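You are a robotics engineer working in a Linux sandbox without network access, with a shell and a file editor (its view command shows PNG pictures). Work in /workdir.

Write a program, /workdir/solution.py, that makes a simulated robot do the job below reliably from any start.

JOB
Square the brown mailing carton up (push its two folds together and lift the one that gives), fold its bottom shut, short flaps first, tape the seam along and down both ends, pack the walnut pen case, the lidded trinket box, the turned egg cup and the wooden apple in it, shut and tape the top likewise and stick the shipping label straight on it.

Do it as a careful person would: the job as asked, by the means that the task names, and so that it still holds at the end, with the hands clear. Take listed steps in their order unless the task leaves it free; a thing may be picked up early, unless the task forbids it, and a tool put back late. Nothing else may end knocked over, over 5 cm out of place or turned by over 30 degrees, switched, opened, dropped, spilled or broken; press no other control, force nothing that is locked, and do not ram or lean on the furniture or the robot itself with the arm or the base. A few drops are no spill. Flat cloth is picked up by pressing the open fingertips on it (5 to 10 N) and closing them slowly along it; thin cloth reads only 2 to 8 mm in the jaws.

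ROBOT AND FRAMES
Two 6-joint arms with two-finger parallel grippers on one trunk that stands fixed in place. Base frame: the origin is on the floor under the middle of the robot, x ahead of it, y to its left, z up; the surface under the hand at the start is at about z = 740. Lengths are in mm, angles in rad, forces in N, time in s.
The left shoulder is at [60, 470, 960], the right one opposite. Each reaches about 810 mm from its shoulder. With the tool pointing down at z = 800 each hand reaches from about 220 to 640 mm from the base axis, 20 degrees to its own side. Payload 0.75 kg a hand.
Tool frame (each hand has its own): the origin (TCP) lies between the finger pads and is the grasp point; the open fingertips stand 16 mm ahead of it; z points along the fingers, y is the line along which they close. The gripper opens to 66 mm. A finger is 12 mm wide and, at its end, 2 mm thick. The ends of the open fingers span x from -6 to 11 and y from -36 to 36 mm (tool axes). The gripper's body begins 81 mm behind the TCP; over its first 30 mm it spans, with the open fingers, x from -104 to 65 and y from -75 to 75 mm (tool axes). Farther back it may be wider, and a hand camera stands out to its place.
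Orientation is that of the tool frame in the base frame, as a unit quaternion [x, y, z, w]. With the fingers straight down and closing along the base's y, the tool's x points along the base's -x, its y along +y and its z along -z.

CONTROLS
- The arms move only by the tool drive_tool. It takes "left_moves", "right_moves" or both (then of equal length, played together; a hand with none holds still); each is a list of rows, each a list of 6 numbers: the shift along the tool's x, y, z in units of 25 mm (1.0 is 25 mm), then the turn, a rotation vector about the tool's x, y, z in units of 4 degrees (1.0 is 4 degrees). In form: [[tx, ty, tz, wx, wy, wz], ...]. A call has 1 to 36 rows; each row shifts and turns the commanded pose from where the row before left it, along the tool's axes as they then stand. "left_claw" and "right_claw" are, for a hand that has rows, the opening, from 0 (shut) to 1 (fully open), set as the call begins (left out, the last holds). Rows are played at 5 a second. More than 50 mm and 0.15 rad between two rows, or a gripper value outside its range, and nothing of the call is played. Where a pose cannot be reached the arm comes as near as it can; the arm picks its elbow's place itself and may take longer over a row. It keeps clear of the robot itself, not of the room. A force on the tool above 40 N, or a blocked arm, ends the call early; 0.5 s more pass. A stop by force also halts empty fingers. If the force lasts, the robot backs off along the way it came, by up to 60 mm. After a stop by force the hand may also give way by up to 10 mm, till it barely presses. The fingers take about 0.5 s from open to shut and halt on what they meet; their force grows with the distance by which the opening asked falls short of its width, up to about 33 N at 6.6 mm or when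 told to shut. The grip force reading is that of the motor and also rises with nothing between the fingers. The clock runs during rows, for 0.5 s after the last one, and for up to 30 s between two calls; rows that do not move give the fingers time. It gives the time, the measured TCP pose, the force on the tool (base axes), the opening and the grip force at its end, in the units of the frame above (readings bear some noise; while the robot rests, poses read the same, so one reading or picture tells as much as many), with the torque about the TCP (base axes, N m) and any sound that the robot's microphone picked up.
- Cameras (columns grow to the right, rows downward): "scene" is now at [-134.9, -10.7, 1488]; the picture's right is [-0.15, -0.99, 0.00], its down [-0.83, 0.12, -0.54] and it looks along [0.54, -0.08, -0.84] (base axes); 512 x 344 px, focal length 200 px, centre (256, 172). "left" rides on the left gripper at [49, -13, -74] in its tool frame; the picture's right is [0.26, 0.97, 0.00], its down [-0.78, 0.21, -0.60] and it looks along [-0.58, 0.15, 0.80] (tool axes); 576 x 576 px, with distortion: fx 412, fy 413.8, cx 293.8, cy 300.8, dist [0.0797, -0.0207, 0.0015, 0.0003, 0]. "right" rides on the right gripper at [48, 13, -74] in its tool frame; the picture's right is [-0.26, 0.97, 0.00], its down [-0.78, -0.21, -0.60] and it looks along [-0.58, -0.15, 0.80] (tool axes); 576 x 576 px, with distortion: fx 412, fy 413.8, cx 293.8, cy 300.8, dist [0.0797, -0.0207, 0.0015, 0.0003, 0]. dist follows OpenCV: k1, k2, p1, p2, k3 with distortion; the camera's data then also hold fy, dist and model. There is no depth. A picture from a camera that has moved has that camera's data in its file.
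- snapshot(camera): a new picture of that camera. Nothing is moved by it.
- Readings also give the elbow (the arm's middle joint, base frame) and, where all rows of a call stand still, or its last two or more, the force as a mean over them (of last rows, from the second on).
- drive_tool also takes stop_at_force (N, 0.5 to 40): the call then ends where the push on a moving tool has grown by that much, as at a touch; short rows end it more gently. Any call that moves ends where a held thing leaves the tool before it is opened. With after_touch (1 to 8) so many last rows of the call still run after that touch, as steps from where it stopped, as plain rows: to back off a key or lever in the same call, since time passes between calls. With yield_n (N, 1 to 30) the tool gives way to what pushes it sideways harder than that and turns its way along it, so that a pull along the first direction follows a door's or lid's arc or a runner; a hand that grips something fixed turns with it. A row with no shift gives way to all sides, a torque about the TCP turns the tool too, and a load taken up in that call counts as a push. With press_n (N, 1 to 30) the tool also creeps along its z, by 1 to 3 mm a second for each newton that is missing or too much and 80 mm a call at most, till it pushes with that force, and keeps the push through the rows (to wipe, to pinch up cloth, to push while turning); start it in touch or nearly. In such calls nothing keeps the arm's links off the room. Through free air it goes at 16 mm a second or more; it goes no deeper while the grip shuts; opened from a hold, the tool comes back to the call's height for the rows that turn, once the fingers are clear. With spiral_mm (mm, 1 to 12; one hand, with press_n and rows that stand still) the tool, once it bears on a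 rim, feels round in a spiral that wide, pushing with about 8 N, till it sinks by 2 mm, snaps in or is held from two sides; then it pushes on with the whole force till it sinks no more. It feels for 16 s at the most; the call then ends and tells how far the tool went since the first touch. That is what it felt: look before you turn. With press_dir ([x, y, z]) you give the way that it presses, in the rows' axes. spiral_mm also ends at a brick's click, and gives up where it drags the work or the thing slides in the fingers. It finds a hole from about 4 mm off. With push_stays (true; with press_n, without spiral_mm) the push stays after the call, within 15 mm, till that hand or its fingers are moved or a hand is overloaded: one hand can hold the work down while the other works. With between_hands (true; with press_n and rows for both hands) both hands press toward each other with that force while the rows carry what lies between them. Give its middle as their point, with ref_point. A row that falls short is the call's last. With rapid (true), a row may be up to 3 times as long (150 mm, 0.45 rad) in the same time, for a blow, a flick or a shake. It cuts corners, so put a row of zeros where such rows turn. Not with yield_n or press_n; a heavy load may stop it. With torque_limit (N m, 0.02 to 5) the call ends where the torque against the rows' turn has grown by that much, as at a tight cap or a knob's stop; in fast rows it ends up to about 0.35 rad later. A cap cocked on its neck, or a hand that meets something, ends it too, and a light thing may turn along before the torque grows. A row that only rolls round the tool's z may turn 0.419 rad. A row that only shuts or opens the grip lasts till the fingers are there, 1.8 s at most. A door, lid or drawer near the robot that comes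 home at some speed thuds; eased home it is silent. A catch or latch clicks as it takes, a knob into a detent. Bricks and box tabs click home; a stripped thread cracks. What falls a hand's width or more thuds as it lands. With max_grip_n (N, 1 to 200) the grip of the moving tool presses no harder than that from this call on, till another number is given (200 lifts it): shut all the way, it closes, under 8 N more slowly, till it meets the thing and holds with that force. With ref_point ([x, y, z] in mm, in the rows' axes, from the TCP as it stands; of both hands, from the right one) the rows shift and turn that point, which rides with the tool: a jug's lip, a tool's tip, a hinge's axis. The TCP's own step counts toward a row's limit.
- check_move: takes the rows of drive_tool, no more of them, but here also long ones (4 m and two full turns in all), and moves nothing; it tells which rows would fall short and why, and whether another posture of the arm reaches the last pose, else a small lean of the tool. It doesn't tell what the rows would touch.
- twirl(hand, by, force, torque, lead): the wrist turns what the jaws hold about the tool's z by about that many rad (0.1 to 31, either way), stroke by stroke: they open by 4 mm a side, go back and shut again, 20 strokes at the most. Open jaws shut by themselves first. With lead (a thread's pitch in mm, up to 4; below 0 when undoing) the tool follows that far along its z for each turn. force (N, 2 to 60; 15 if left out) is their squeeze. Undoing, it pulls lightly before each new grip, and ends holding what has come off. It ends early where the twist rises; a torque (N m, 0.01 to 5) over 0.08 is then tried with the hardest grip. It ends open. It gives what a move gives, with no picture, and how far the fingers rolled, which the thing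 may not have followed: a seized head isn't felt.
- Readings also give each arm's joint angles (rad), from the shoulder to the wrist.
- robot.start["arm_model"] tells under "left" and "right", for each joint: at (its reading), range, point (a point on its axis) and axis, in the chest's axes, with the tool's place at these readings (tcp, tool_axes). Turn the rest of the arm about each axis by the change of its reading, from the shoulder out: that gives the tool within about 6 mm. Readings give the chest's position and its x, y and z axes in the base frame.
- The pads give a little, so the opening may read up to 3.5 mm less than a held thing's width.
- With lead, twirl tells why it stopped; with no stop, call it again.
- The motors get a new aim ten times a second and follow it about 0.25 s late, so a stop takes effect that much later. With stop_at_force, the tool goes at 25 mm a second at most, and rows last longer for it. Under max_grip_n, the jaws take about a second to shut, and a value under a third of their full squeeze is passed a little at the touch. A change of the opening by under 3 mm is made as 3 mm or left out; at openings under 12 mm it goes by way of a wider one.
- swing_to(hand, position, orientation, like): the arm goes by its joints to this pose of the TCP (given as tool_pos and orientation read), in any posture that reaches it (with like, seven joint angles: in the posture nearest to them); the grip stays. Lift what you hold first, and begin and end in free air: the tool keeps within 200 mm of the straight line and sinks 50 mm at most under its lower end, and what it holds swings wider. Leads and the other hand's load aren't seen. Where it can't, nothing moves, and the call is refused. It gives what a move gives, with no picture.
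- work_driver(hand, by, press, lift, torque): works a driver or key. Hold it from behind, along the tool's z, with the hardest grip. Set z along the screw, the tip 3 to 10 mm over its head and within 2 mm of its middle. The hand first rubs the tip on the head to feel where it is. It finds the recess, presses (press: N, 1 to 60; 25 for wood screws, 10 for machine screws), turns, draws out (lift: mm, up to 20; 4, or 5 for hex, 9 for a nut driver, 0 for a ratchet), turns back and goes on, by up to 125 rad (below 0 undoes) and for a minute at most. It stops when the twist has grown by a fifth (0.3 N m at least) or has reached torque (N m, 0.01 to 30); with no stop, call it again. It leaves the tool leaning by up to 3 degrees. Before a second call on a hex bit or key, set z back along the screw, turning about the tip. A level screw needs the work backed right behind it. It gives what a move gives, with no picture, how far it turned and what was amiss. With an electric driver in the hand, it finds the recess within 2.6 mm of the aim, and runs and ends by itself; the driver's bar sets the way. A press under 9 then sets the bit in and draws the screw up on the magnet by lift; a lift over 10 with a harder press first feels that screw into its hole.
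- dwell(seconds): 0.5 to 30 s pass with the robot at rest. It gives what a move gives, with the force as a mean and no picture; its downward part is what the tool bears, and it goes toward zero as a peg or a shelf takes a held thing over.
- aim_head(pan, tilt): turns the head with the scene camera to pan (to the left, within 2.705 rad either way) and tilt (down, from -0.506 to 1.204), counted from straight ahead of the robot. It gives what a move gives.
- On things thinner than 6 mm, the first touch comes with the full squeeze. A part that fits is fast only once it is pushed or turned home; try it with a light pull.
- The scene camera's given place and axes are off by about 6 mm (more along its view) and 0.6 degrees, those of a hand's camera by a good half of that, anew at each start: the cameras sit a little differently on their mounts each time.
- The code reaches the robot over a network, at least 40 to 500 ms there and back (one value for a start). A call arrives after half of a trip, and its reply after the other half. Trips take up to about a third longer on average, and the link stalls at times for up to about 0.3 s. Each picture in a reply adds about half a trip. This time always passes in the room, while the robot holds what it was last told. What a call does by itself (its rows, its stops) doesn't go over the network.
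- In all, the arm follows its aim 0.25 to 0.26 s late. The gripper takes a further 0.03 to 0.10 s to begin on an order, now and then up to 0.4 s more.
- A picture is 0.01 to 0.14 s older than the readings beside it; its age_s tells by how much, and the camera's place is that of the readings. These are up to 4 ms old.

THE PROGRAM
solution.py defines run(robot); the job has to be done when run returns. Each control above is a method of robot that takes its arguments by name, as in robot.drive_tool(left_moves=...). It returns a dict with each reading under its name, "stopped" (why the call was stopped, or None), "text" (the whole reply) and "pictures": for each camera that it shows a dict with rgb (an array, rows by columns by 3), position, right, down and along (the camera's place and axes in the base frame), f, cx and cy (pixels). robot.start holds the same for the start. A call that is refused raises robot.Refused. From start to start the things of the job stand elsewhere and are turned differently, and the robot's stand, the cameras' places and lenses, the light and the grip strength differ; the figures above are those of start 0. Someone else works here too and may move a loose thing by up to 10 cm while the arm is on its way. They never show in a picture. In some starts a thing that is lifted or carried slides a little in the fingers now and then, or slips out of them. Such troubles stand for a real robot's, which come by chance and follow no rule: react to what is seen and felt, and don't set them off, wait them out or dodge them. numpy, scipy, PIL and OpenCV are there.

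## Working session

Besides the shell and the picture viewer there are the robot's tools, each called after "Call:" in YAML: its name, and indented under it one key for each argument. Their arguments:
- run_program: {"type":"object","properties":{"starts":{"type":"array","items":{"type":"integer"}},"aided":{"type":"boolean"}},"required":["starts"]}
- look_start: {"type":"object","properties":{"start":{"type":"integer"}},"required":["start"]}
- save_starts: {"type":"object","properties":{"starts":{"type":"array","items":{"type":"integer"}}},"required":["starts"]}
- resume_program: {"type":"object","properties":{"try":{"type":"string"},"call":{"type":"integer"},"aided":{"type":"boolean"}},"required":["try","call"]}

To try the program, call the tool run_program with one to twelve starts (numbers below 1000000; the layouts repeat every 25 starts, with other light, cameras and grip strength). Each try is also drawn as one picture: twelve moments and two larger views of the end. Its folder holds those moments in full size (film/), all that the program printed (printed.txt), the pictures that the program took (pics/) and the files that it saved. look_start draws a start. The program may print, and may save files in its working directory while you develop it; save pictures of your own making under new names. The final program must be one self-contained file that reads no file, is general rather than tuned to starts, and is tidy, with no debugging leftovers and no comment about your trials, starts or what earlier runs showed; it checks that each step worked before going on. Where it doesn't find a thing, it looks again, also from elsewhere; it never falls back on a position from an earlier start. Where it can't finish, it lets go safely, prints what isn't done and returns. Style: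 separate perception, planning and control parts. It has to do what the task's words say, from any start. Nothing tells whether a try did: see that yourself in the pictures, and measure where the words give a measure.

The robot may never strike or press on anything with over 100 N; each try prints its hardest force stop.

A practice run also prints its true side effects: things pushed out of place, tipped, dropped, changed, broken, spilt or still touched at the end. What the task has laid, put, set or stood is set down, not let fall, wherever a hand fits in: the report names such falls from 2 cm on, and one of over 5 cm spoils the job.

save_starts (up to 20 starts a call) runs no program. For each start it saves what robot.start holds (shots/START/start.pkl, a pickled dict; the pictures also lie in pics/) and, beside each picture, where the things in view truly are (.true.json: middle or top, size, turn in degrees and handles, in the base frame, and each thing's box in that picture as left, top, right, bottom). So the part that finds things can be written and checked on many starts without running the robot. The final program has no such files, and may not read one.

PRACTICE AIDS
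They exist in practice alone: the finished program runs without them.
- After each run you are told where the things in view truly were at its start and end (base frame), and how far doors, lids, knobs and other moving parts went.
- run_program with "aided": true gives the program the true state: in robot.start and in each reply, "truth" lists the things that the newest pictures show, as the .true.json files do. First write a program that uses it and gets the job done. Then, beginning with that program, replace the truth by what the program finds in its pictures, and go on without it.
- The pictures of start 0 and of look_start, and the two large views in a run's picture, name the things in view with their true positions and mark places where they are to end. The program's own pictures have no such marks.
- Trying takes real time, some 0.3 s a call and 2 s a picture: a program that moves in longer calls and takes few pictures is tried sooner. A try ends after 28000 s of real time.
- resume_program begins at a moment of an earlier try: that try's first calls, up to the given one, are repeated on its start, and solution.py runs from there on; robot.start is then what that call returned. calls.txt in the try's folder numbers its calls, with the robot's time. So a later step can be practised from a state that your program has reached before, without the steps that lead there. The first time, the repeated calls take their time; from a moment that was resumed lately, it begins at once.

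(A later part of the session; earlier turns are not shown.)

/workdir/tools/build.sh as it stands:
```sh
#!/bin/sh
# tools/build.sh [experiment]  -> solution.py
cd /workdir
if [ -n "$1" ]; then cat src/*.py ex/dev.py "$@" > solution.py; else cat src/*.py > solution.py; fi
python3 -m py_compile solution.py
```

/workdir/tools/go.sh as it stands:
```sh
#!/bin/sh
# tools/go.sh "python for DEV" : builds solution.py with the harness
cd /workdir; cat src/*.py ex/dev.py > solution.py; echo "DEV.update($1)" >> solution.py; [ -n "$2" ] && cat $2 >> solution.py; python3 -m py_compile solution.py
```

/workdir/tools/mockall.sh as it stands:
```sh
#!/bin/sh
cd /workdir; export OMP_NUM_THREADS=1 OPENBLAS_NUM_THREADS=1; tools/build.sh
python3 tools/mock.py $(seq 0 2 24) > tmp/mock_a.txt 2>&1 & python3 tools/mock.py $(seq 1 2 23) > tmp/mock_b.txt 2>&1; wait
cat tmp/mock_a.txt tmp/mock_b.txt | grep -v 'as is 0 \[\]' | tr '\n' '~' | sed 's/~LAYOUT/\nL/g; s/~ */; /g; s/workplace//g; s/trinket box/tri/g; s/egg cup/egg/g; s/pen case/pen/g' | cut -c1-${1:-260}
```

```bash
cd /workdir && cat tools/mock.py; python3 tools/mock.py 0 2>&1 | tail -12
```

```text
"""kinematic stand-in with perfect perception: mock.py [-v] layouts..  checks planning, rows and unplanned collisions"""
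import sys,pickle,glob,time,traceback,os
exec(compile(''.join(open(f).read() for f in sorted(glob.glob('/workdir/src/*.py'))),'/workdir/solution.py','exec'))
np.set_printoptions(precision=1, suppress=True, linewidth=220)
V='-v' in sys.argv; L=pickle.load(open('/workdir/tmp/lay2.pkl','rb')); LAST=os.environ.get('LAST'); JIT=int(os.environ.get('JIT',0))
class Mock:
    class Refused(Exception): pass
    def __init__(s,lay):
        s.q=dict(lay['q']); s.gap={h:66. for h in HANDS}; s.A={h:Arm(h) for h in HANDS}; s.t=s.n=s.pics=0; s.start=s.rep(); s.cpu=time.process_time(); s.most=0
    def rep(s):
        r=dict(stopped=None,text='',time=s.t,heard='rip')
        for h in HANDS:
            P=s.A[h].tool(s.q[h]); r[h+'_tool_pos']=P.p; r[h+'_orientation']=Rotation.from_matrix(P.R).as_quat(); r[h+'_joint angles']=np.insert(s.q[h],2,0); r[h+'_finger_gap']=s.gap[h]; r[h+'_force']=-s.cell.body.hands[h].push if hasattr(s,'cell') else [0,0,0]
        return r
    def drive_tool(s,**a):
        n=set(); s.n+=1
        for h in HANDS:
            if h+'_moves' not in a: continue
            assert 1<=len(a[h+'_moves'])<=36; n.add(len(a[h+'_moves'])); hand=s.cell.body.hands[h]; s.q[h]=hand.goal.copy()
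            if hand.point.any() and abs(hand.push[2]+5.5)<1e-6 and s.cell.carton.pose.inverse()(hand.aim(hand.point))[0]<-112: s.q[h]=hand.arm.joints(hand.aim.shifted(-12*Z),hand.q)-hand.arm.offsets
            if h+'_claw' in a:
                s.gap[h]=a[h+'_claw']*66
                if s.gap[h]==0:
                    f=sys._getframe(1); names=[]
                    while f: names.append(f.f_code.co_name); name=f.f_locals.get('name') if f.f_code.co_name=='grip_on' else locals().get('name'); f=f.f_back
                    if 'claw' in names: s.gap[h]=THINGS[name].width-1 if 'grip_on' in names else 0 if 'take_label' in names else 3
            for r in a[h+'_moves']: assert np.linalg.norm(r[:3])<=2 and np.linalg.norm(r[3:])*4*DEG<=.15
        assert len(n)==1; s.t+=.2*n.pop()+.5
        f=sys._getframe(1); names=[]
        while f: names.append(f.f_code.co_name); f=f.f_back
        return dict(s.rep(),heard='snap') if 'cut' in names and '<genexpr>' in names else s.rep()
    def swing_to(s,hand,position,orientation,like): s.q[hand]=np.delete(like,2); s.t+=3; s.n+=1; return s.rep()
    def aim_head(s,**k): return s.rep()
    def dwell(s,**k): return s.rep()
def where():
    f,out=sys._getframe(2),[]
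    while f and len(out)<2:
        if f.f_code.co_name not in('follow','move','press','travel','go','alone','trace','<lambda>','<dictcomp>'): out.append('%s:%d'%(f.f_code.co_name,f.f_lineno))
        f=f.f_back
    return '<'.join(out)
where2=lambda:' '.join(f.name for f in traceback.extract_stack())
find_on_table=lambda v,l,s,g=None,*a:g if s<4 else None
_follow=Body.follow; SEEN=set()
def follow(b,paths,claws=None,*a,**k):
    cell=b.robot.cell; n=max(map(len,paths.values())); w=where()
    for i in range(0,n,2):
        B={h:arm_balls(h.arm,paths[h][min(i,len(paths[h])-1)] if h in paths else h.q,hand_balls((claws or {}).get(h,h.gap) or h.gap,h.carried)) for h in b.hands.values()}
        hits=[('arms',ball_gap(*B.values())+4)]
        for h in paths:
            hits+=[(h.name+' '+nm,Room(THINGS[nm].blocks_at(p)).clearance(B[h])+3) for nm,p in cell.things.items() if not(nm=='label' and 'take_label' in w+where2() or nm=='pen case' and 'rake' in w)]+[(h.name+' fixture',Room(cell.fixtures).clearance(B[h])+3),(h.name+' limit',100*(h.arm.spare(paths[h][min(i,len(paths[h])-1)])+.01))]
        for nm,c in hits:
            if c<0 and (nm,w) not in SEEN: SEEN.add((nm,w)); print('   HIT',nm,round(c),w)
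    if b.right in paths and b.right.held and b.right.held[0]=='tape gun' and 'begin' in w+'begin'*('lay_gun' in w and sys._getframe(1).f_code.co_name=='travel'):
        gz=max(abs(b.right.arm.tool(q).R[2,2]) for q in paths[b.right])
        if V or gz>.66: print('   gz %.2f'%gz,len(paths[b.right]),w)
    return _follow(b,paths,claws,*a,**k)
Body.follow=follow
def calibrate_(c):
    body=c.body; lay=body.robot.lay; flat=lay['F']
    body.follow({hand: joint_path(hand.arm, [hand.q, PARKED[name]]) for name, hand in body.hands.items()})
    if JIT:
        for h in body.hands.values(): h.arm.errors=np.clip(RNG.normal(size=12),-1.8,1.8)*ERROR_SPREAD
    c.carton,c.table=lying_carton(flat,FLAT_LEAN),lay['table']
def sight(c,name,view,anywhere=False):
    c.things.setdefault(name,c.body.robot.lay['T'][name]); return True
def track(c,*h,**k):
    c.body.robot.pics+=1+len(h)+len(c.parked()); return c.carton
Cell.calibrate,Cell.sight,Cell.track=calibrate_,sight,track
def view(e,h=None): e.body.robot.pics+=1; return 1
Cell.has_slid=lambda *a:False; Eyes.view=view; taped_share=lambda *a:1
if os.path.exists('/workdir/tools/mock_more.py'): exec(open('/workdir/tools/mock_more.py').read())
_mv=Planner.moving
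def mv(p,*a,**k):
    t=time.process_time(); r=_mv(p,*a,**k)
    if V: print('   moving',r and [(w.arm.name, round(w.room), w.detail.p[:2].round().tolist(), round(np.arccos(-w[1].R[2, 2]) / DEG)) for w in r], '%.1fs' % (time.process_time()-t))
    return r
Planner.moving=mv
_rk=Planner.raking
def rk(p,*a):
    r=_rk(p,*a)
    if 'approach' in where(): print('   rake',r and (round(r[0].room),round(np.arccos(-r[0][1].R[2,2])/DEG),round((r[0].detail[-1].yaw-r[0].detail[0].yaw)/DEG)))
    return r
Planner.raking=rk
_pw=plan_workplace
def plan_workplace(*a):
    t=time.process_time(); r=_pw(*a); print('   workplace',[(*p.p[:2].round().astype(int).tolist(),round(p.yaw/DEG)) for p in r[0]] or 'as is 0',r[2],'%.0fs'%(time.process_time()-t)); return r
for s in [int(a) for a in sys.argv[1:] if a[0]!='-'] or range(25):
    RNG=np.random.default_rng(s+100*JIT); lay=dict(L[s]); J=lambda v:on_table(*(np.array(v)+(JIT>0)*RNG.normal(size=3)*[2,2,.01]))
    lay['F']=J(lay['flat']); lay['T']={n:J(v) for n,v in lay['things'].items()}; m=Mock(lay); m.lay=lay; job=Job(m); m.cell=job.cell; SEEN.clear(); t0=time.process_time(); print('LAYOUT',s,flush=True)
    for what,step in job.steps():
        t=time.process_time()
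        try: step()
        except Failed as e:
            print('  FAILED',what,':',e,'@',' > '.join('%s:%d'%(f.name,f.lineno) for f in traceback.extract_tb(sys.exc_info()[2])[1:]),flush=True); TILES.append(picture(job.cell)); cv2.putText(TILES[-1],'%d %s'%(s,what),(2,14),0,.5,(0,0,0),1); break
        if V: print('  ',what,'calls',m.n,'t%.0f cpu %.0f'%(m.t,time.process_time()-t),flush=True)
        if what==LAST: break
    else: print('  OK calls',m.n,'pics',m.pics,'t %.0f cpu %.0f'%(m.t,time.process_time()-t0),flush=True)
if TILES:
    sys.path.append('/workdir/tools'); from mont import mont; mont(TILES[:12],'/workdir/tmp/m.png',3,1)
    try: step()
         ~~~~^^
  File "/workdir/solution.py", line 3048, in <lambda>
    *[(f"pack the {name}", lambda name=name: pack(cell, name)) for name in ITEMS],
                                             ~~~~^^^^^^^^^^^^
  File "/workdir/solution.py", line 2485, in pack
    if pose and is_gone(cell.eyes.view(hand), placed_looks(THINGS[name].looks, pose)):
                ~~~~~~~^^^^^^^^^^^^^^^^^^^^^^^^^^^^^^^^^^^^^^^^^^^^^^^^^^^^^^^^^^^^^^
  File "/workdir/solution.py", line 837, in is_gone
    inside = cv2.erode(view.covered(solids), np.ones((9, 9))) > view.hidden
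                       ^^^^^^^^^^^^
AttributeError: 'int' object has no attribute 'covered'
```

```bash
cd /workdir && sed -i 's/^Cell.has_slid=lambda \*a:False; /is_gone=lambda *a:False; Cell.has_slid=lambda *a:False; /' tools/mock.py && time tools/mockall.sh 130
```

```text
LAYOUT 0;  [(428, -185, -87)] ['tri', 'apple', 'pen', 'egg'] 5s; OK calls 631 pics 134 t 1171 cpu 14
L 2;  [(420, -61, -96), (390, -140, -96)] ['apple', 'egg'] 4s; rake (14, 35, -25); rake (14, 35, -25); OK calls 653 pics 154 t 119
L 4;  as is 0 ['tri', 'apple', 'egg'] 1s; rake (21, 35, -55); rake (21, 35, -55); OK calls 624 pics 134 t 1174 cpu 10
L 6;  as is 0 ['tri', 'apple', 'egg'] 1s; OK calls 628 pics 145 t 1162 cpu 13
L 8;  [(389, -164, -83), (390, -110, -83)] ['tri', 'apple', 'pen', 'egg'] 2s; OK calls 635 pics 137 t 1160 cpu 11
L 10;  [(390, -110, -80)] ['tri', 'apple'] 1s; OK calls 615 pics 136 t 1134 cpu 9
L 12;  [(416, -96, -87)] ['apple', 'egg'] 1s; rake (23, 35, -40); rake (23, 35, -40); OK calls 654 pics 157 t 1223 cpu 12
L 14;  as is 0 ['tri', 'apple', 'egg'] 1s; rake (26, 35, -40); rake (26, 35, -40); OK calls 628 pics 140 t 1172 cpu 11
L 16;  [(397, -251, -80)] ['tri', 'apple', 'pen', 'egg'] 2s; OK calls 626 pics 134 t 1159 cpu 11
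L 18;  [(364, -152, -98), (378, -140, -98)] ['tri', 'apple', 'pen', 'egg'] 2s; OK calls 660 pics 153 t 1241 cpu 20
L 20;  as is 0 ['tri', 'apple', 'pen', 'egg'] 1s; OK calls 615 pics 131 t 1145 cpu 9
L 22;  [(390, -215, -89)] ['tape gun', 'tri', 'apple', 'pen', 'egg'] 3s; OK calls 649 pics 136 t 1240 cpu 20
L 24;  as is 0 ['tri', 'apple', 'egg'] 1s; HIT right label -7 move_item:2314<<genexpr>:2419; HIT right label -6 begin:2111<put_dow
L 1;  [(409, -176, -87)] ['tri', 'apple', 'pen', 'egg'] 4s; OK calls 654 pics 150 t 1223 cpu 19
L 3;  [(370, -106, -80), (390, -140, -80)] ['tape gun', 'apple', 'egg'] 6s; rake (14, 25, -25); rake (14, 25, -25); OK calls 654 p
L 5;  [(393, -197, -82)] ['tri', 'apple', 'pen'] 2s; OK calls 616 pics 132 t 1133 cpu 12
L 7;  [(385, -261, -84), (390, -200, -84)] ['tri', 'apple', 'pen', 'egg'] 4s; OK calls 642 pics 137 t 1189 cpu 14
L 9;  [(390, -170, -95)] ['tri', 'apple', 'egg'] 3s; OK calls 627 pics 138 t 1173 cpu 13
L 11;  [(417, -290, -80), (402, -200, -80)] ['tri', 'apple', 'pen', 'egg'] 4s; OK calls 640 pics 137 t 1187 cpu 13
L 13;  [(402, -140, -94)] ['tri', 'apple', 'egg'] 2s; rake (6, 52, -55); rake (6, 52, -55); OK calls 644 pics 147 t 1212 cpu 14
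L 15;  [(382, -118, -90)] ['tri', 'apple', 'pen', 'egg'] 3s; OK calls 624 pics 134 t 1142 cpu 12
L 17;  as is 0 ['tri', 'apple', 'pen'] 1s; OK calls 603 pics 129 t 1117 cpu 9
L 19;  [(414, -200, -82)] ['tri', 'egg'] 1s; rake (24, 45, -25); rake (24, 45, -25); OK calls 654 pics 151 t 1217 cpu 14
L 21;  as is 0 ['tri', 'apple', 'egg'] 1s; rake (20, 35, -25); rake (20, 35, -25); OK calls 626 pics 140 t 1162 cpu 10
L 23;  [(392, -139, -91), (402, -110, -91)] ['apple', 'pen', 'egg'] 2s; OK calls 623 pics 135 t 1140 cpu 10; 
real	2m48.993s
user	5m23.583s
sys	0m2.413s
```

```bash
cd /workdir && tools/go.sh "tries=8" && rm -rf tmp/src_079 && cp -r src tmp/src_079; df -h /workdir | tail -1; du -sh runs
```

```text
/dev/vda        252G   10G   72G  13% /
8.0G	runs
```

Call:
run_program:
  starts: [72,50,51,52,53,55,56,58,59,60,61,65]
  aided: true

```text
start 72: the program ran to its end; ended at 2147 s after 1304 calls; force stops 0; side effects: none; picture: runs/079_start72/film.png
truly, at the start (base frame, mm): brown mailing carton middle [319.0, -112.0, 742.0], turned -89.0 degrees; walnut pen case middle [560.0, -150.0, 753.0], turned -64.0 degrees; brown mailing carton inside top [274.0, -113.0, 813.0], turned -89.0 degrees; lidded trinket box middle [290.0, 137.0, 761.0], turned -1.0 degrees; turned egg cup middle [313.0, 62.0, 761.0], turned 44.0 degrees; wooden apple middle [529.0, -15.0, 760.0], turned 80.0 degrees; shipping label middle [458.0, 116.0, 815.0], turned -59.0 degrees; label feeder middle [486.0, 133.0, 777.0], turned -59.0 degrees; brown mailing carton left wall middle [318.0, -77.0, 748.0], turned to 2.0 degrees (shut 90.0, open 0.0); brown mailing carton left top flap middle [400.0, -75.0, 748.0], turned to 0.0 degrees (shut 90.0, open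 0.0); brown mailing carton back wall middle [322.0, -252.0, 751.0], turned to 178.0 degrees (shut 90.0, open 0.0); brown mailing carton back top flap middle [408.0, -250.0, 751.0], turned to 0.0 degrees (shut 90.0, open 0.0); brown mailing carton left bottom flap middle [236.0, -79.0, 748.0], turned to 0.0 degrees (shut 90.0, open 0.0); brown mailing carton front top flap middle [405.0, -110.0, 742.0], turned to 0.0 degrees (shut 90.0, open 0.0); brown mailing carton back bottom flap middle [235.0, -254.0, 751.0], turned to 0.0 degrees (shut 90.0, open 0.0); red tape gun middle [411.0, -436.0, 769.0], turned 21.0 degrees
truly, at the end (base frame, mm): brown mailing carton middle [436.0, -33.0, 792.0], turned -47.0 degrees; shipping label middle [458.0, 116.0, 815.0], turned -59.0 degrees
truly, parts that move: brown mailing carton left wall turns from 90 (shut) to 0 (open) degrees: 2 at the start, 2 to 135 on the way, 90.8 at the end; brown mailing carton left top flap turns from 90 (shut) to 0 (open) degrees: 0 at the start, 0 to 104.1 on the way, 89.9 at the end; brown mailing carton back wall turns from 90 (shut) to 0 (open) degrees: 178 at the start, 45 to 178 on the way, 89.2 at the end; brown mailing carton back top flap turns from 90 (shut) to 0 (open) degrees: 0 at the start, -123 to 90.3 on the way, 90.1 at the end; brown mailing carton left bottom flap turns from 90 (shut) to 0 (open) degrees: 0 at the start, 0 to 97.1 on the way, 89.7 at the end; brown mailing carton front top flap turns from 90 (shut) to 0 (open) degrees: 0 at the start, -103.7 to 90.3 on the way, 90.2 at the end; brown mailing carton back bottom flap turns from 90 (shut) to 0 (open) degrees: 0 at the start, -1.1 to 90.2 on the way, 90 at the end; brown mailing carton front bottom flap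 turns from 90 (shut) to 0 (open) degrees: 0 at the start, -1.2 to 90.3 on the way, 89.9 at the end
Trouble with the step 'make room': a hand is held up.
failed at call 105
Trouble with the step 'fold the bottom shut': a hand is held up.
failed at call 420
Trouble with the step 'pack the pen case': a move was stopped (stopped in row 14 (right hand): the held thing left the tool; the commanded pose is now the measured one).
failed at call 780
Trouble with the step 'pack the pen case': the pen case has been moved.
failed at call 802
Trouble with the step 'pack the pen case': the pen case has been moved.
failed at call 827
Trouble with the step 'pack the pen case': the pen case has been moved.
failed at call 849
Trouble with the step 'tape the top': the blade doesn't cut the tape.
failed at call 1266
Trouble with the step 'tape the top': the carton isn't as it should be.
failed at call 1298
Trouble with the step 'tape the top': the carton isn't as it should be.
failed at call 1304
ended at call 1304

start 50: the program ran to its end; ended at 1665 s after 982 calls; force stops 0; side effects: none; picture: runs/079_start50/film.png
truly, at the start (base frame, mm): brown mailing carton middle [449.0, -189.0, 742.0], turned -115.0 degrees; walnut pen case middle [636.0, -228.0, 753.0], turned 27.0 degrees; brown mailing carton inside top [409.0, -170.0, 813.0], turned -115.0 degrees; lidded trinket box middle [300.0, 1.0, 761.0], turned -50.0 degrees; turned egg cup middle [515.0, 0.0, 761.0], turned 166.0 degrees; wooden apple middle [427.0, 49.0, 760.0], turned -76.0 degrees; shipping label middle [596.0, 50.0, 815.0], turned -96.0 degrees; brown mailing carton back wall middle [390.0, -316.0, 751.0], turned to 178.0 degrees (shut 90.0, open 0.0); brown mailing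 carton back top flap middle [469.0, -352.0, 751.0], turned to 0.0 degrees (shut 90.0, open 0.0); brown mailing carton front top flap middle [528.0, -226.0, 742.0], turned to 0.0 degrees (shut 90.0, open 0.0); brown mailing carton left wall middle [464.0, -157.0, 748.0], turned to 2.0 degrees (shut 90.0, open 0.0); brown mailing carton left top flap middle [539.0, -192.0, 748.0], turned to 0.0 degrees (shut 90.0, open 0.0); brown mailing carton back bottom flap middle [312.0, -280.0, 751.0], turned to 0.0 degrees (shut 90.0, open 0.0); brown mailing carton front bottom flap middle [371.0, -153.0, 742.0], turned to 0.0 degrees (shut 90.0, open 0.0); brown mailing carton left bottom flap middle [389.0, -122.0, 748.0], turned to 0.0 degrees (shut 90.0, open 0.0); red tape gun middle [526.0, -545.0, 769.0], turned 10.0 degrees
truly, at the end (base frame, mm): brown mailing carton middle [438.0, -26.0, 792.0], turned -49.0 degrees; shipping label middle [411.0, -52.0, 845.0], turned -139.0 degrees
truly, parts that move: brown mailing carton back wall turns from 90 (shut) to 0 (open) degrees: 178 at the start, 45 to 178 on the way, 90.3 at the end; brown mailing carton back top flap turns from 90 (shut) to 0 (open) degrees: 0 at the start, -122.2 to 90.3 on the way, 90.2 at the end; brown mailing carton front top flap turns from 90 (shut) to 0 (open) degrees: 0 at the start, -116.3 to 90.3 on the way, 90.2 at the end; brown mailing carton left wall turns from 90 (shut) to 0 (open) degrees: 2 at the start, 2 to 135 on the way, 89.7 at the end; brown mailing carton left top flap turns from 90 (shut) to 0 (open) degrees: 0 at the start, 0 to 94.2 on the way, 89.9 at the end; brown mailing carton back bottom flap turns from 90 (shut) to 0 (open) degrees: 0 at the start, -1.6 to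 90.3 on the way, 90.1 at the end; brown mailing carton front bottom flap turns from 90 (shut) to 0 (open) degrees: 0 at the start, -1.9 to 90.3 on the way, 90 at the end; brown mailing carton left bottom flap turns from 90 (shut) to 0 (open) degrees: 0 at the start, 0 to 94.4 on the way, 89.7 at the end
Trouble with the step 'make room': the trinket box has been moved.
failed at call 96
ended at call 982

start 51: the program ran to its end; ended at 1777 s after 1024 calls; force stops 0; side effects: none; picture: runs/079_start51/film.png
truly, at the start (base frame, mm): brown mailing carton middle [393.0, -180.0, 742.0], turned -66.0 degrees; walnut pen case middle [486.0, 64.0, 753.0], turned -18.0 degrees; brown mailing carton inside top [352.0, -198.0, 813.0], turned -66.0 degrees; lidded trinket box middle [303.0, 81.0, 761.0], turned -113.0 degrees; turned egg cup middle [611.0, -52.0, 761.0], turned 85.0 degrees; wooden apple middle [428.0, 153.0, 760.0], turned -6.0 degrees; shipping label middle [649.0, 85.0, 815.0], turned -80.0 degrees; brown mailing carton left bottom flap middle [304.0, -182.0, 748.0], turned to 0.0 degrees (shut 90.0, open 0.0); brown mailing carton front bottom flap middle [314.0, -215.0, 742.0], turned to 0.0 degrees (shut 90.0, open 0.0); brown mailing carton left wall middle [379.0, -148.0, 748.0], turned to 2.0 degrees (shut 90.0, open 0.0); brown mailing carton back bottom flap middle [371.0, -343.0, 751.0], turned to 0.0 degrees (shut 90.0, open 0.0); brown mailing carton back wall middle [450.0, -308.0, 751.0], turned to 178.0 degrees (shut 90.0, open 0.0); brown mailing carton left top flap middle [454.0, -115.0, 748.0], turned to 0.0 degrees (shut 90.0, open 0.0); brown mailing carton front top flap middle [472.0, -145.0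, 742.0], turned to 0.0 degrees (shut 90.0, open 0.0); brown mailing carton back top flap middle [529.0, -273.0, 751.0], turned to 0.0 degrees (shut 90.0, open 0.0); red tape gun middle [477.0, -533.0, 769.0], turned -2.0 degrees
truly, at the end (base frame, mm): brown mailing carton middle [434.0, -31.0, 792.0], turned -47.0 degrees; shipping label middle [406.0, -61.0, 845.0], turned -138.0 degrees
truly, parts that move: brown mailing carton left bottom flap turns from 90 (shut) to 0 (open) degrees: 0 at the start, 0 to 92.9 on the way, 89.7 at the end; brown mailing carton front bottom flap turns from 90 (shut) to 0 (open) degrees: 0 at the start, -2.4 to 90.3 on the way, 90 at the end; brown mailing carton left wall turns from 90 (shut) to 0 (open) degrees: 2 at the start, 2 to 135 on the way, 90.3 at the end; brown mailing carton back bottom flap turns from 90 (shut) to 0 (open) degrees: 0 at the start, -0.1 to 90.3 on the way, 90.1 at the end; brown mailing carton back wall turns from 90 (shut) to 0 (open) degrees: 178 at the start, 45 to 178 on the way, 89.7 at the end; brown mailing carton left top flap turns from 90 (shut) to 0 (open) degrees: 0 at the start, 0 to 101.3 on the way, 89.9 at the end; brown mailing carton front top flap turns from 90 (shut) to 0 (open) degrees: 0 at the start, -117.9 to 90.3 on the way, 90.2 at the end; brown mailing carton back top flap turns from 90 (shut) to 0 (open) degrees: 0 at the start, -123.7 to 90.3 on the way, 90.2 at the end
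ended at call 1024

start 52: the program ran to its end; ended at 2239 s after 1375 calls; force stops 1, the hardest at 46 N; side effects: none; picture: runs/079_start52/film.png
truly, at the start (base frame, mm): brown mailing carton middle [427.0, -62.0, 742.0], turned -106.0 degrees; walnut pen case middle [642.0, -150.0, 753.0], turned -83.0 degrees; brown mailing carton inside top [384.0, -50.0, 813.0], turned -106.0 degrees; lidded trinket box middle [454.0, 193.0, 761.0], turned 31.0 degrees; turned egg cup middle [445.0, 114.0, 761.0], turned 172.0 degrees; wooden apple middle [282.0, 46.0, 760.0], turned -121.0 degrees; shipping label middle [599.0, 88.0, 815.0], turned -76.0 degrees; brown mailing carton left bottom flap middle [358.0, -6.0, 748.0], turned to 0.0 degrees (shut 90.0, open 0.0); brown mailing carton back bottom flap middle [305.0, -172.0, 751.0], turned to 0.0 degrees (shut 90.0, open 0.0); brown mailing carton left wall middle [437.0, -29.0, 748.0], turned to 2.0 degrees (shut 90.0, open 0.0); brown mailing carton back wall middle [388.0, -197.0, 751.0], turned to 178.0 degrees (shut 90.0, open 0.0); brown mailing carton front bottom flap middle [344.0, -38.0, 742.0], turned to 0.0 degrees (shut 90.0, open 0.0); label feeder middle [631.0, 96.0, 777.0], turned -76.0 degrees; brown mailing carton back top flap middle [471.0, -221.0, 751.0], turned to 0.0 degrees (shut 90.0, open 0.0); brown mailing carton left top flap middle [516.0, -52.0, 748.0], turned to 0.0 degrees (shut 90.0, open 0.0); brown mailing carton front top flap middle [510.0, -87.0, 742.0], turned to 0.0 degrees (shut 90.0, open 0.0)
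truly, at the end (base frame, mm): brown mailing carton middle [336.0, -135.0, 792.0], turned 136.0 degrees; shipping label middle [412.0, -56.0, 845.0], turned -134.0 degrees; red tape gun middle [438.0, -525.0, 769.0], turned -1.0 degrees
truly, parts that move: brown mailing carton left bottom flap turns from 90 (shut) to 0 (open) degrees: 0 at the start, 0 to 93.7 on the way, 89.8 at the end; brown mailing carton back bottom flap turns from 90 (shut) to 0 (open) degrees: 0 at the start, -0.8 to 90.3 on the way, 90 at the end; brown mailing carton left wall turns from 90 (shut) to 0 (open) degrees: 2 at the start, 2 to 135 on the way, 89.7 at the end; brown mailing carton back wall turns from 90 (shut) to 0 (open) degrees: 178 at the start, 45 to 178 on the way, 90.3 at the end; brown mailing carton front bottom flap turns from 90 (shut) to 0 (open) degrees: 0 at the start, -1.4 to 90.4 on the way, 90 at the end; brown mailing carton back top flap turns from 90 (shut) to 0 (open) degrees: 0 at the start, -124.8 to 90.3 on the way, 90.1 at the end; brown mailing carton left top flap turns from 90 (shut) to 0 (open) degrees: 0 at the start, 0 to 101 on the way, 89.8 at the end; brown mailing carton front top flap turns from 90 (shut) to 0 (open) degrees: 0 at the start, -113.7 to 90.3 on the way, 90.1 at the end
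Trouble with the step 'square the carton up': a move was stopped (stopped in row 1 (right hand): the force on the tool passed its limit at 46 N (the readings are from after the stop); the commanded pose is now the measured one).
failed at call 203
Trouble with the step 'tape the bottom': the tape gun has slid in the fingers.
failed at call 429
Trouble with the step 'tape the top': the tape isn't on all of the seam.
failed at call 1092
ended at call 1375

start 53: the program ran to its end; ended at 1151 s after 422 calls; force stops 0; side effects: wooden apple was let fall 3 cm into its place; picture: runs/079_start53/film.png
truly, at the start (base frame, mm): brown mailing carton middle [357.0, -112.0, 742.0], turned -61.0 degrees; walnut pen case middle [577.0, -130.0, 753.0], turned -55.0 degrees; brown mailing carton inside top [317.0, -133.0, 813.0], turned -61.0 degrees; lidded trinket box middle [305.0, 161.0, 761.0], turned 131.0 degrees; turned egg cup middle [545.0, -10.0, 761.0], turned -87.0 degrees; wooden apple middle [452.0, 149.0, 760.0], turned 133.0 degrees; shipping label middle [580.0, 135.0, 815.0], turned -84.0 degrees; brown mailing carton left wall middle [340.0, -81.0, 748.0], turned to 2.0 degrees (shut 90.0, open 0.0); brown mailing carton back wall middle [424.0, -235.0, 751.0], turned to 178.0 degrees (shut 90.0, open 0.0); brown mailing carton front top flap middle [432.0, -70.0, 742.0], turned to 0.0 degrees (shut 90.0, open 0.0); brown mailing carton left top flap middle [412.0, -41.0, 748.0], turned to 0.0 degrees (shut 90.0, open 0.0); brown mailing carton front bottom flap middle [281.0, -153.0, 742.0], turned to 0.0 degrees (shut 90.0, open 0.0); brown mailing carton back top flap middle [499.0, -193.0, 751.0], turned to 0.0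 degrees (shut 90.0, open 0.0); brown mailing carton left bottom flap middle [267.0, -121.0, 748.0], turned to 0.0 degrees (shut 90.0, open 0.0); brown mailing carton back bottom flap middle [348.0, -276.0, 751.0], turned to 0.0 degrees (shut 90.0, open 0.0); red tape gun middle [465.0, -439.0, 769.0], turned 29.0 degrees
truly, at the end (base frame, mm): brown mailing carton middle [357.0, -112.0, 742.0], turned -61.0 degrees; walnut pen case middle [577.0, -130.0, 753.0], turned -55.0 degrees; brown mailing carton inside top [317.0, -133.0, 814.0], turned -61.0 degrees; lidded trinket box middle [305.0, 161.0, 761.0], turned 131.0 degrees; turned egg cup middle [545.0, -10.0, 761.0], turned -87.0 degrees; wooden apple middle [430.0, -49.0, 771.0], turned 151.0 degrees; shipping label middle [580.0, 135.0, 815.0], turned -84.0 degrees
truly, parts that move: brown mailing carton left wall turns from 90 (shut) to 0 (open) degrees: 2 at the start, 2 to 2 on the way, 2 at the end; brown mailing carton back wall turns from 90 (shut) to 0 (open) degrees: 178 at the start, 178 to 178 on the way, 178 at the end; brown mailing carton front top flap turns from 90 (shut) to 0 (open) degrees: 0 at the start, -0.1 to 0 on the way, -0.1 at the end; brown mailing carton left top flap turns from 90 (shut) to 0 (open) degrees: 0 at the start, 0 to 0.5 on the way, 0.5 at the end; brown mailing carton front bottom flap turns from 90 (shut) to 0 (open) degrees: 0 at the start, 0 to 0 on the way, 0 at the end; brown mailing carton back top flap turns from 90 (shut) to 0 (open) degrees: 0 at the start, 0 to 0 on the way, 0 at the end; brown mailing carton left bottom flap turns from 90 (shut) to 0 (open) degrees: 0 at the start, 0 to 0 on the way, 0 at the end; brown mailing carton back bottom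 flap turns from 90 (shut) to 0 (open) degrees: 0 at the start, 0 to 0 on the way, 0 at the end
Trouble with the step 'make room': the apple has been moved.
failed at call 90
Trouble with the step 'make room': a move was stopped (stopped in row 9 (right hand): the held thing left the tool; the commanded pose is now the measured one).
failed at call 114
Trouble with the step 'make room': the apple isn't to be seen.
failed at call 190
Trouble with the step 'make room': the apple isn't to be seen.
failed at call 266
Trouble with the step 'make room': the apple isn't to be seen.
failed at call 341
Trouble with the step 'make room': the apple isn't to be seen.
failed at call 415
Not done from make room call 422

start 55: the program ran to its end; ended at 1712 s after 963 calls; force stops 0; side effects: none; picture: runs/079_start55/film.png
truly, at the start (base frame, mm): brown mailing carton middle [401.0, -196.0, 742.0], turned -92.0 degrees; walnut pen case middle [604.0, -166.0, 753.0], turned 149.0 degrees; brown mailing carton inside top [356.0, -195.0, 813.0], turned -92.0 degrees; lidded trinket box middle [313.0, 18.0, 761.0], turned -132.0 degrees; turned egg cup middle [569.0, 111.0, 761.0], turned -31.0 degrees; wooden apple middle [409.0, 2.0, 760.0], turned -87.0 degrees; shipping label middle [560.0, 2.0, 815.0], turned -90.0 degrees; brown mailing carton back wall middle [396.0, -336.0, 751.0], turned to 178.0 degrees (shut 90.0, open 0.0); brown mailing carton back bottom flap middle [310.0, -333.0, 751.0], turned to 0.0 degrees (shut 90.0, open 0.0); brown mailing carton front bottom flap middle [314.0, -193.0, 742.0], turned to 0.0 degrees (shut 90.0, open 0.0); brown mailing carton left wall middle [402.0, -161.0, 748.0], turned to 2.0 degrees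 (shut 90.0, open 0.0); brown mailing carton left bottom flap middle [319.0, -158.0, 748.0], turned to 0.0 degrees (shut 90.0, open 0.0); brown mailing carton back top flap middle [483.0, -338.0, 751.0], turned to 0.0 degrees (shut 90.0, open 0.0); brown mailing carton front top flap middle [487.0, -198.0, 742.0], turned to 0.0 degrees (shut 90.0, open 0.0); brown mailing carton left top flap middle [484.0, -163.0, 748.0], turned to 0.0 degrees (shut 90.0, open 0.0); red tape gun middle [382.0, -587.0, 769.0], turned 12.0 degrees
truly, at the end (base frame, mm): brown mailing carton middle [440.0, -34.0, 792.0], turned -47.0 degrees; shipping label middle [413.0, -62.0, 845.0], turned -137.0 degrees; red tape gun middle [387.0, -587.0, 769.0], turned 11.0 degrees
truly, parts that move: brown mailing carton back wall turns from 90 (shut) to 0 (open) degrees: 178 at the start, 45 to 178 on the way, 89.7 at the end; brown mailing carton back bottom flap turns from 90 (shut) to 0 (open) degrees: 0 at the start, 0 to 90.3 on the way, 90.1 at the end; brown mailing carton front bottom flap turns from 90 (shut) to 0 (open) degrees: 0 at the start, 0 to 90.3 on the way, 90 at the end; brown mailing carton left wall turns from 90 (shut) to 0 (open) degrees: 2 at the start, 2 to 135 on the way, 90.3 at the end; brown mailing carton left bottom flap turns from 90 (shut) to 0 (open) degrees: 0 at the start, -0.1 to 92 on the way, 89.7 at the end; brown mailing carton back top flap turns from 90 (shut) to 0 (open) degrees: 0 at the start, -125.9 to 90.4 on the way, 90.2 at the end; brown mailing carton front top flap turns from 90 (shut) to 0 (open) degrees: 0 at the start, -106.7 to 90.3 on the way, 90.3 at the end; brown mailing carton left top flap turns from 90 (shut) to 0 (open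) degrees: 0 at the start, 0 to 105.5 on the way, 89.9 at the end
ended at call 963

start 56: the program ran to its end; ended at 2629 s after 1511 calls; force stops 0; side effects: none; picture: runs/079_start56/film.png
truly, at the start (base frame, mm): brown mailing carton middle [405.0, -150.0, 742.0], turned -90.0 degrees; walnut pen case middle [634.0, -157.0, 753.0], turned -132.0 degrees; brown mailing carton inside top [360.0, -150.0, 813.0], turned -90.0 degrees; lidded trinket box middle [290.0, 33.0, 761.0], turned 28.0 degrees; turned egg cup middle [325.0, 128.0, 761.0], turned 39.0 degrees; wooden apple middle [458.0, 154.0, 760.0], turned 101.0 degrees; shipping label middle [598.0, 80.0, 815.0], turned -90.0 degrees; brown mailing carton back bottom flap middle [319.0, -290.0, 751.0], turned to 0.0 degrees (shut 90.0, open 0.0); brown mailing carton back wall middle [405.0, -290.0, 751.0], turned to 178.0 degrees (shut 90.0, open 0.0); brown mailing carton front bottom flap middle [319.0, -150.0, 742.0], turned to 0.0 degrees (shut 90.0, open 0.0); brown mailing carton left bottom flap middle [323.0, -115.0, 748.0], turned to 0.0 degrees (shut 90.0, open 0.0); brown mailing carton left wall middle [405.0, -115.0, 748.0], turned to 2.0 degrees (shut 90.0, open 0.0); brown mailing carton back top flap middle [491.0, -290.0, 751.0], turned to 0.0 degrees (shut 90.0, open 0.0); brown mailing carton front top flap middle [491.0, -150.0, 742.0], turned to 0.0 degrees (shut 90.0, open 0.0); brown mailing carton left top flap middle [487.0, -115.0, 748.0], turned to 0.0 degrees (shut 90.0, open 0.0); label feeder middle [631.0, 80.0, 777.0], turned -90.0 degrees
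truly, at the end (base frame, mm): brown mailing carton middle [334.0, -133.0, 792.0], turned 137.0 degrees; shipping label middle [409.0, -54.0, 845.0], turned -133.0 degrees; red tape gun middle [441.0, -533.0, 769.0], turned 6.0 degrees
truly, parts that move: brown mailing carton back bottom flap turns from 90 (shut) to 0 (open) degrees: 0 at the start, -1.7 to 90.3 on the way, 90 at the end; brown mailing carton back wall turns from 90 (shut) to 0 (open) degrees: 178 at the start, 45 to 178 on the way, 90.3 at the end; brown mailing carton front bottom flap turns from 90 (shut) to 0 (open) degrees: 0 at the start, -3 to 90.3 on the way, 90 at the end; brown mailing carton left bottom flap turns from 90 (shut) to 0 (open) degrees: 0 at the start, -0.1 to 93 on the way, 89.7 at the end; brown mailing carton left wall turns from 90 (shut) to 0 (open) degrees: 2 at the start, 2 to 135 on the way, 89.7 at the end; brown mailing carton back top flap turns from 90 (shut) to 0 (open) degrees: 0 at the start, -122.8 to 90.3 on the way, 90.2 at the end; brown mailing carton front top flap turns from 90 (shut) to 0 (open) degrees: 0 at the start, -115 to 90.4 on the way, 90.2 at the end; brown mailing carton left top flap turns from 90 (shut) to 0 (open) degrees: 0 at the start, 0 to 93.8 on the way, 89.9 at the end
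Trouble with the step 'pack the pen case': a move was stopped (stopped in row 3 (right hand): the held thing left the tool; the commanded pose is now the measured one).
failed at call 615
Trouble with the step 'tape the top': the tape isn't on all of the seam.
failed at call 984
Trouble with the step 'tape the top': the tape gun has slid in the fingers.
failed at call 1130
Trouble with the step 'tape the top': the tape gun has slid in the fingers.
failed at call 1209
Trouble with the step 'let go': a move was stopped (stopped in row 23 (right hand): the held thing left the tool; the commanded pose is now the measured one).
Trouble with the step 'tape the top': a hand is held up.
failed at call 1280
ended at call 1511

start 58: the program ran to its end; ended at 1511 s after 965 calls; force stops 0; side effects: none; picture: runs/079_start58/film.png
truly, at the start (base frame, mm): brown mailing carton middle [381.0, -166.0, 742.0], turned -73.0 degrees; walnut pen case middle [608.0, -129.0, 753.0], turned -177.0 degrees; brown mailing carton inside top [338.0, -179.0, 813.0], turned -73.0 degrees; lidded trinket box middle [348.0, 94.0, 761.0], turned 77.0 degrees; turned egg cup middle [297.0, 12.0, 761.0], turned -122.0 degrees; wooden apple middle [465.0, 20.0, 760.0], turned 117.0 degrees; shipping label middle [610.0, 31.0, 815.0], turned -84.0 degrees; brown mailing carton back wall middle [421.0, -300.0, 751.0], turned to 178.0 degrees (shut 90.0, open 0.0); brown mailing carton back bottom flap middle [339.0, -325.0, 751.0], turned to 0.0 degrees (shut 90.0, open 0.0); brown mailing carton back top flap middle [504.0, -275.0, 751.0], turned to 0.0 degrees (shut 90.0, open 0.0); brown mailing carton left wall middle [371.0, -132.0, 748.0], turned to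 2.0 degrees (shut 90.0, open 0.0); brown mailing carton left top flap middle [450.0, -109.0, 748.0], turned to 0.0 degrees (shut 90.0, open 0.0); red tape gun middle [425.0, -500.0, 769.0], turned 13.0 degrees; brown mailing carton left bottom flap middle [292.0, -156.0, 748.0], turned to 0.0 degrees (shut 90.0, open 0.0); brown mailing carton front bottom flap middle [298.0, -191.0, 742.0], turned to 0.0 degrees (shut 90.0, open 0.0); brown mailing carton front top flap middle [464.0, -141.0, 742.0], turned to 0.0 degrees (shut 90.0, open 0.0)
truly, at the end (base frame, mm): brown mailing carton middle [429.0, -34.0, 792.0], turned -48.0 degrees; shipping label middle [399.0, -64.0, 845.0], turned -138.0 degrees; red tape gun middle [425.0, -502.0, 769.0], turned 13.0 degrees
truly, parts that move: brown mailing carton back wall turns from 90 (shut) to 0 (open) degrees: 178 at the start, 45 to 178 on the way, 89.8 at the end; brown mailing carton back bottom flap turns from 90 (shut) to 0 (open) degrees: 0 at the start, 0 to 90.3 on the way, 90.1 at the end; brown mailing carton back top flap turns from 90 (shut) to 0 (open) degrees: 0 at the start, -123.7 to 90.4 on the way, 90.2 at the end; brown mailing carton left wall turns from 90 (shut) to 0 (open) degrees: 2 at the start, 2 to 135 on the way, 90.2 at the end; brown mailing carton left top flap turns from 90 (shut) to 0 (open) degrees: 0 at the start, 0 to 95.1 on the way, 89.9 at the end; brown mailing carton left bottom flap turns from 90 (shut) to 0 (open) degrees: 0 at the start, -0.6 to 91.9 on the way, 89.7 at the end; brown mailing carton front bottom flap turns from 90 (shut) to 0 (open) degrees: 0 at the start, -1 to 90.3 on the way, 90 at the end; brown mailing carton front top flap turns from 90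 (shut) to 0 (open) degrees: 0 at the start, -114.9 to 90.3 on the way, 90.3 at the end
ended at call 965

start 59: the program ran to its end; ended at 1935 s after 959 calls; force stops 0; side effects: none; picture: runs/079_start59/film.png
truly, at the start (base frame, mm): brown mailing carton middle [353.0, -177.0, 742.0], turned -95.0 degrees; walnut pen case middle [643.0, -124.0, 753.0], turned -120.0 degrees; brown mailing carton inside top [308.0, -173.0, 813.0], turned -95.0 degrees; lidded trinket box middle [434.0, 142.0, 761.0], turned -147.0 degrees; turned egg cup middle [303.0, 91.0, 761.0], turned 168.0 degrees; wooden apple middle [388.0, 54.0, 760.0], turned 106.0 degrees; shipping label middle [638.0, 89.0, 815.0], turned -68.0 degrees; brown mailing carton left wall middle [356.0, -142.0, 748.0], turned to 2.0 degrees (shut 90.0, open 0.0); brown mailing carton back wall middle [340.0, -317.0, 751.0], turned to 178.0 degrees (shut 90.0, open 0.0); brown mailing carton front top flap middle [439.0, -185.0, 742.0], turned to 0.0 degrees (shut 90.0, open 0.0); brown mailing carton left top flap middle [438.0, -150.0, 748.0], turned to 0.0 degrees (shut 90.0, open 0.0); brown mailing carton back top flap middle [426.0, -325.0, 751.0], turned to 0.0 degrees (shut 90.0, open 0.0); brown mailing carton left bottom flap middle [274.0, -135.0, 748.0], turned to 0.0 degrees (shut 90.0, open 0.0); brown mailing carton front bottom flap middle [267.0, -169.0, 742.0], turned to 0.0 degrees (shut 90.0, open 0.0); brown mailing carton back bottom flap middle [254.0, -309.0, 751.0], turned to 0.0 degrees (shut 90.0, open 0.0); label feeder middle [669.0, 102.0, 777.0], turned -68.0 degrees
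truly, at the end (base frame, mm): brown mailing carton middle [439.0, -36.0, 792.0], turned -49.0 degrees; shipping label middle [413.0, -66.0, 845.0], turned -139.0 degrees
truly, parts that move: brown mailing carton left wall turns from 90 (shut) to 0 (open) degrees: 2 at the start, 2 to 135 on the way, 90 at the end; brown mailing carton back wall turns from 90 (shut) to 0 (open) degrees: 178 at the start, 45 to 178 on the way, 90 at the end; brown mailing carton front top flap turns from 90 (shut) to 0 (open) degrees: 0 at the start, -117.4 to 90.3 on the way, 90.2 at the end; brown mailing carton left top flap turns from 90 (shut) to 0 (open) degrees: 0 at the start, 0 to 100.7 on the way, 89.9 at the end; brown mailing carton back top flap turns from 90 (shut) to 0 (open) degrees: 0 at the start, -121.7 to 90.4 on the way, 90.2 at the end; brown mailing carton left bottom flap turns from 90 (shut) to 0 (open) degrees: 0 at the start, -0.1 to 93 on the way, 89.7 at the end; brown mailing carton front bottom flap turns from 90 (shut) to 0 (open) degrees: 0 at the start, 0 to 90.3 on the way, 90 at the end; brown mailing carton back bottom flap turns from 90 (shut) to 0 (open) degrees: 0 at the start, 0 to 90.3 on the way, 90 at the end
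Trouble with the step 'make room': the trinket box has been moved.
failed at call 72
ended at call 959

start 60: the program ran to its end; ended at 2050 s after 1217 calls; force stops 0; side effects: none; picture: runs/079_start60/film.png
truly, at the start (base frame, mm): brown mailing carton middle [373.0, -149.0, 742.0], turned -80.0 degrees; walnut pen case middle [657.0, -160.0, 753.0], turned -100.0 degrees; brown mailing carton inside top [329.0, -156.0, 813.0], turned -80.0 degrees; lidded trinket box middle [325.0, 135.0, 761.0], turned -115.0 degrees; turned egg cup middle [635.0, 125.0, 761.0], turned -127.0 degrees; wooden apple middle [493.0, 60.0, 760.0], turned 128.0 degrees; shipping label middle [589.0, 12.0, 815.0], turned -98.0 degrees; brown mailing carton back wall middle [397.0, -287.0, 751.0], turned to 178.0 degrees (shut 90.0, open 0.0); brown mailing carton back bottom flap middle [312.0, -301.0, 751.0], turned to 0.0 degrees (shut 90.0, open 0.0); brown mailing carton back top flap middle [482.0, -272.0, 751.0], turned to 0.0 degrees (shut 90.0, open 0.0); brown mailing carton left wall middle [368.0, -114.0, 748.0], turned to 2.0 degrees (shut 90.0, open 0.0); brown mailing carton left top flap middle [449.0, -100.0, 748.0], turned to 0.0 degrees (shut 90.0, open 0.0); brown mailing carton left bottom flap middle [286.0, -128.0, 748.0], turned to 0.0 degrees (shut 90.0, open 0.0); brown mailing carton front bottom flap middle [288.0, -163.0, 742.0], turned to 0.0 degrees (shut 90.0, open 0.0); brown mailing carton front top flap middle [459.0, -134.0, 742.0], turned to 0.0 degrees (shut 90.0, open 0.0); red tape gun middle [454.0, -483.0, 769.0], turned 19.0 degrees
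truly, at the end (base frame, mm): brown mailing carton middle [341.0, -133.0, 792.0], turned 137.0 degrees; shipping label middle [370.0, -102.0, 845.0], turned -130.0 degrees; red tape gun middle [459.0, -482.0, 769.0], turned 19.0 degrees
truly, parts that move: brown mailing carton back wall turns from 90 (shut) to 0 (open) degrees: 178 at the start, 45 to 178 on the way, 89.8 at the end; brown mailing carton back bottom flap turns from 90 (shut) to 0 (open) degrees: 0 at the start, 0 to 90.3 on the way, 90 at the end; brown mailing carton back top flap turns from 90 (shut) to 0 (open) degrees: 0 at the start, -121.6 to 90.3 on the way, 90.1 at the end; brown mailing carton left wall turns from 90 (shut) to 0 (open) degrees: 2 at the start, 2 to 135 on the way, 90.2 at the end; brown mailing carton left top flap turns from 90 (shut) to 0 (open) degrees: 0 at the start, 0 to 95.9 on the way, 89.8 at the end; brown mailing carton left bottom flap turns from 90 (shut) to 0 (open) degrees: 0 at the start, -0.2 to 93.7 on the way, 89.7 at the end; brown mailing carton front bottom flap turns from 90 (shut) to 0 (open) degrees: 0 at the start, -0.6 to 90.3 on the way, 90 at the end; brown mailing carton front top flap turns from 90 (shut) to 0 (open) degrees: 0 at the start, -108 to 90.3 on the way, 90.1 at the end
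Trouble with the step 'pack the pen case': the pen case has been moved.
failed at call 556
Trouble with the step 'tape the top': the tape isn't on all of the seam.
failed at call 922
ended at call 1217

start 61: the program ran to its end; ended at 2349 s after 1058 calls; force stops 0; side effects: wood apple on the floor; wood apple was dropped, not set down; picture: runs/079_start61/film.png
truly, at the start (base frame, mm): brown mailing carton middle [410.0, -291.0, 742.0], turned -71.0 degrees; walnut pen case middle [630.0, -247.0, 753.0], turned -169.0 degrees; brown mailing carton inside top [368.0, -306.0, 813.0], turned -71.0 degrees; lidded trinket box middle [427.0, -101.0, 761.0], turned -133.0 degrees; turned egg cup middle [299.0, -24.0, 761.0], turned 43.0 degrees; wooden apple middle [432.0, 25.0, 760.0], turned -91.0 degrees; shipping label middle [574.0, -8.0, 815.0], turned -86.0 degrees; brown mailing carton back wall middle [457.0, -423.0, 751.0], turned to 178.0 degrees (shut 90.0, open 0.0); brown mailing carton back bottom flap middle [376.0, -452.0, 751.0], turned to 0.0 degrees (shut 90.0, open 0.0); brown mailing carton front bottom flap middle [329.0, -320.0, 742.0], turned to 0.0 degrees (shut 90.0, open 0.0); brown mailing carton left wall middle [399.0, -258.0, 748.0], turned to 2.0 degrees (shut 90.0, open 0.0); brown mailing carton left bottom flap middle [321.0, -286.0, 748.0], turned to 0.0 degrees (shut 90.0, open 0.0); brown mailing carton back top flap middle [538.0, -394.0, 751.0], turned to 0.0 degrees (shut 90.0, open 0.0); brown mailing carton front top flap middle [492.0, -263.0, 742.0], turned to 0.0 degrees (shut 90.0, open 0.0); brown mailing carton left top flap middle [476.0, -231.0, 748.0], turned to 0.0 degrees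 (shut 90.0, open 0.0); vane hub middle [650.0, 465.0, 753.0], turned -90.0 degrees
truly, at the end (base frame, mm): brown mailing carton middle [446.0, -34.0, 792.0], turned -48.0 degrees; walnut pen case middle [389.0, -91.0, 760.0], turned 132.0 degrees; brown mailing carton inside top [393.0, -82.0, 748.0], turned -48.0 degrees; lidded trinket box middle [423.0, -55.0, 765.0], turned 80.0 degrees; turned egg cup middle [412.0, -114.0, 794.0], turned -33.0 degrees; shipping label middle [574.0, -8.0, 815.0], turned -86.0 degrees
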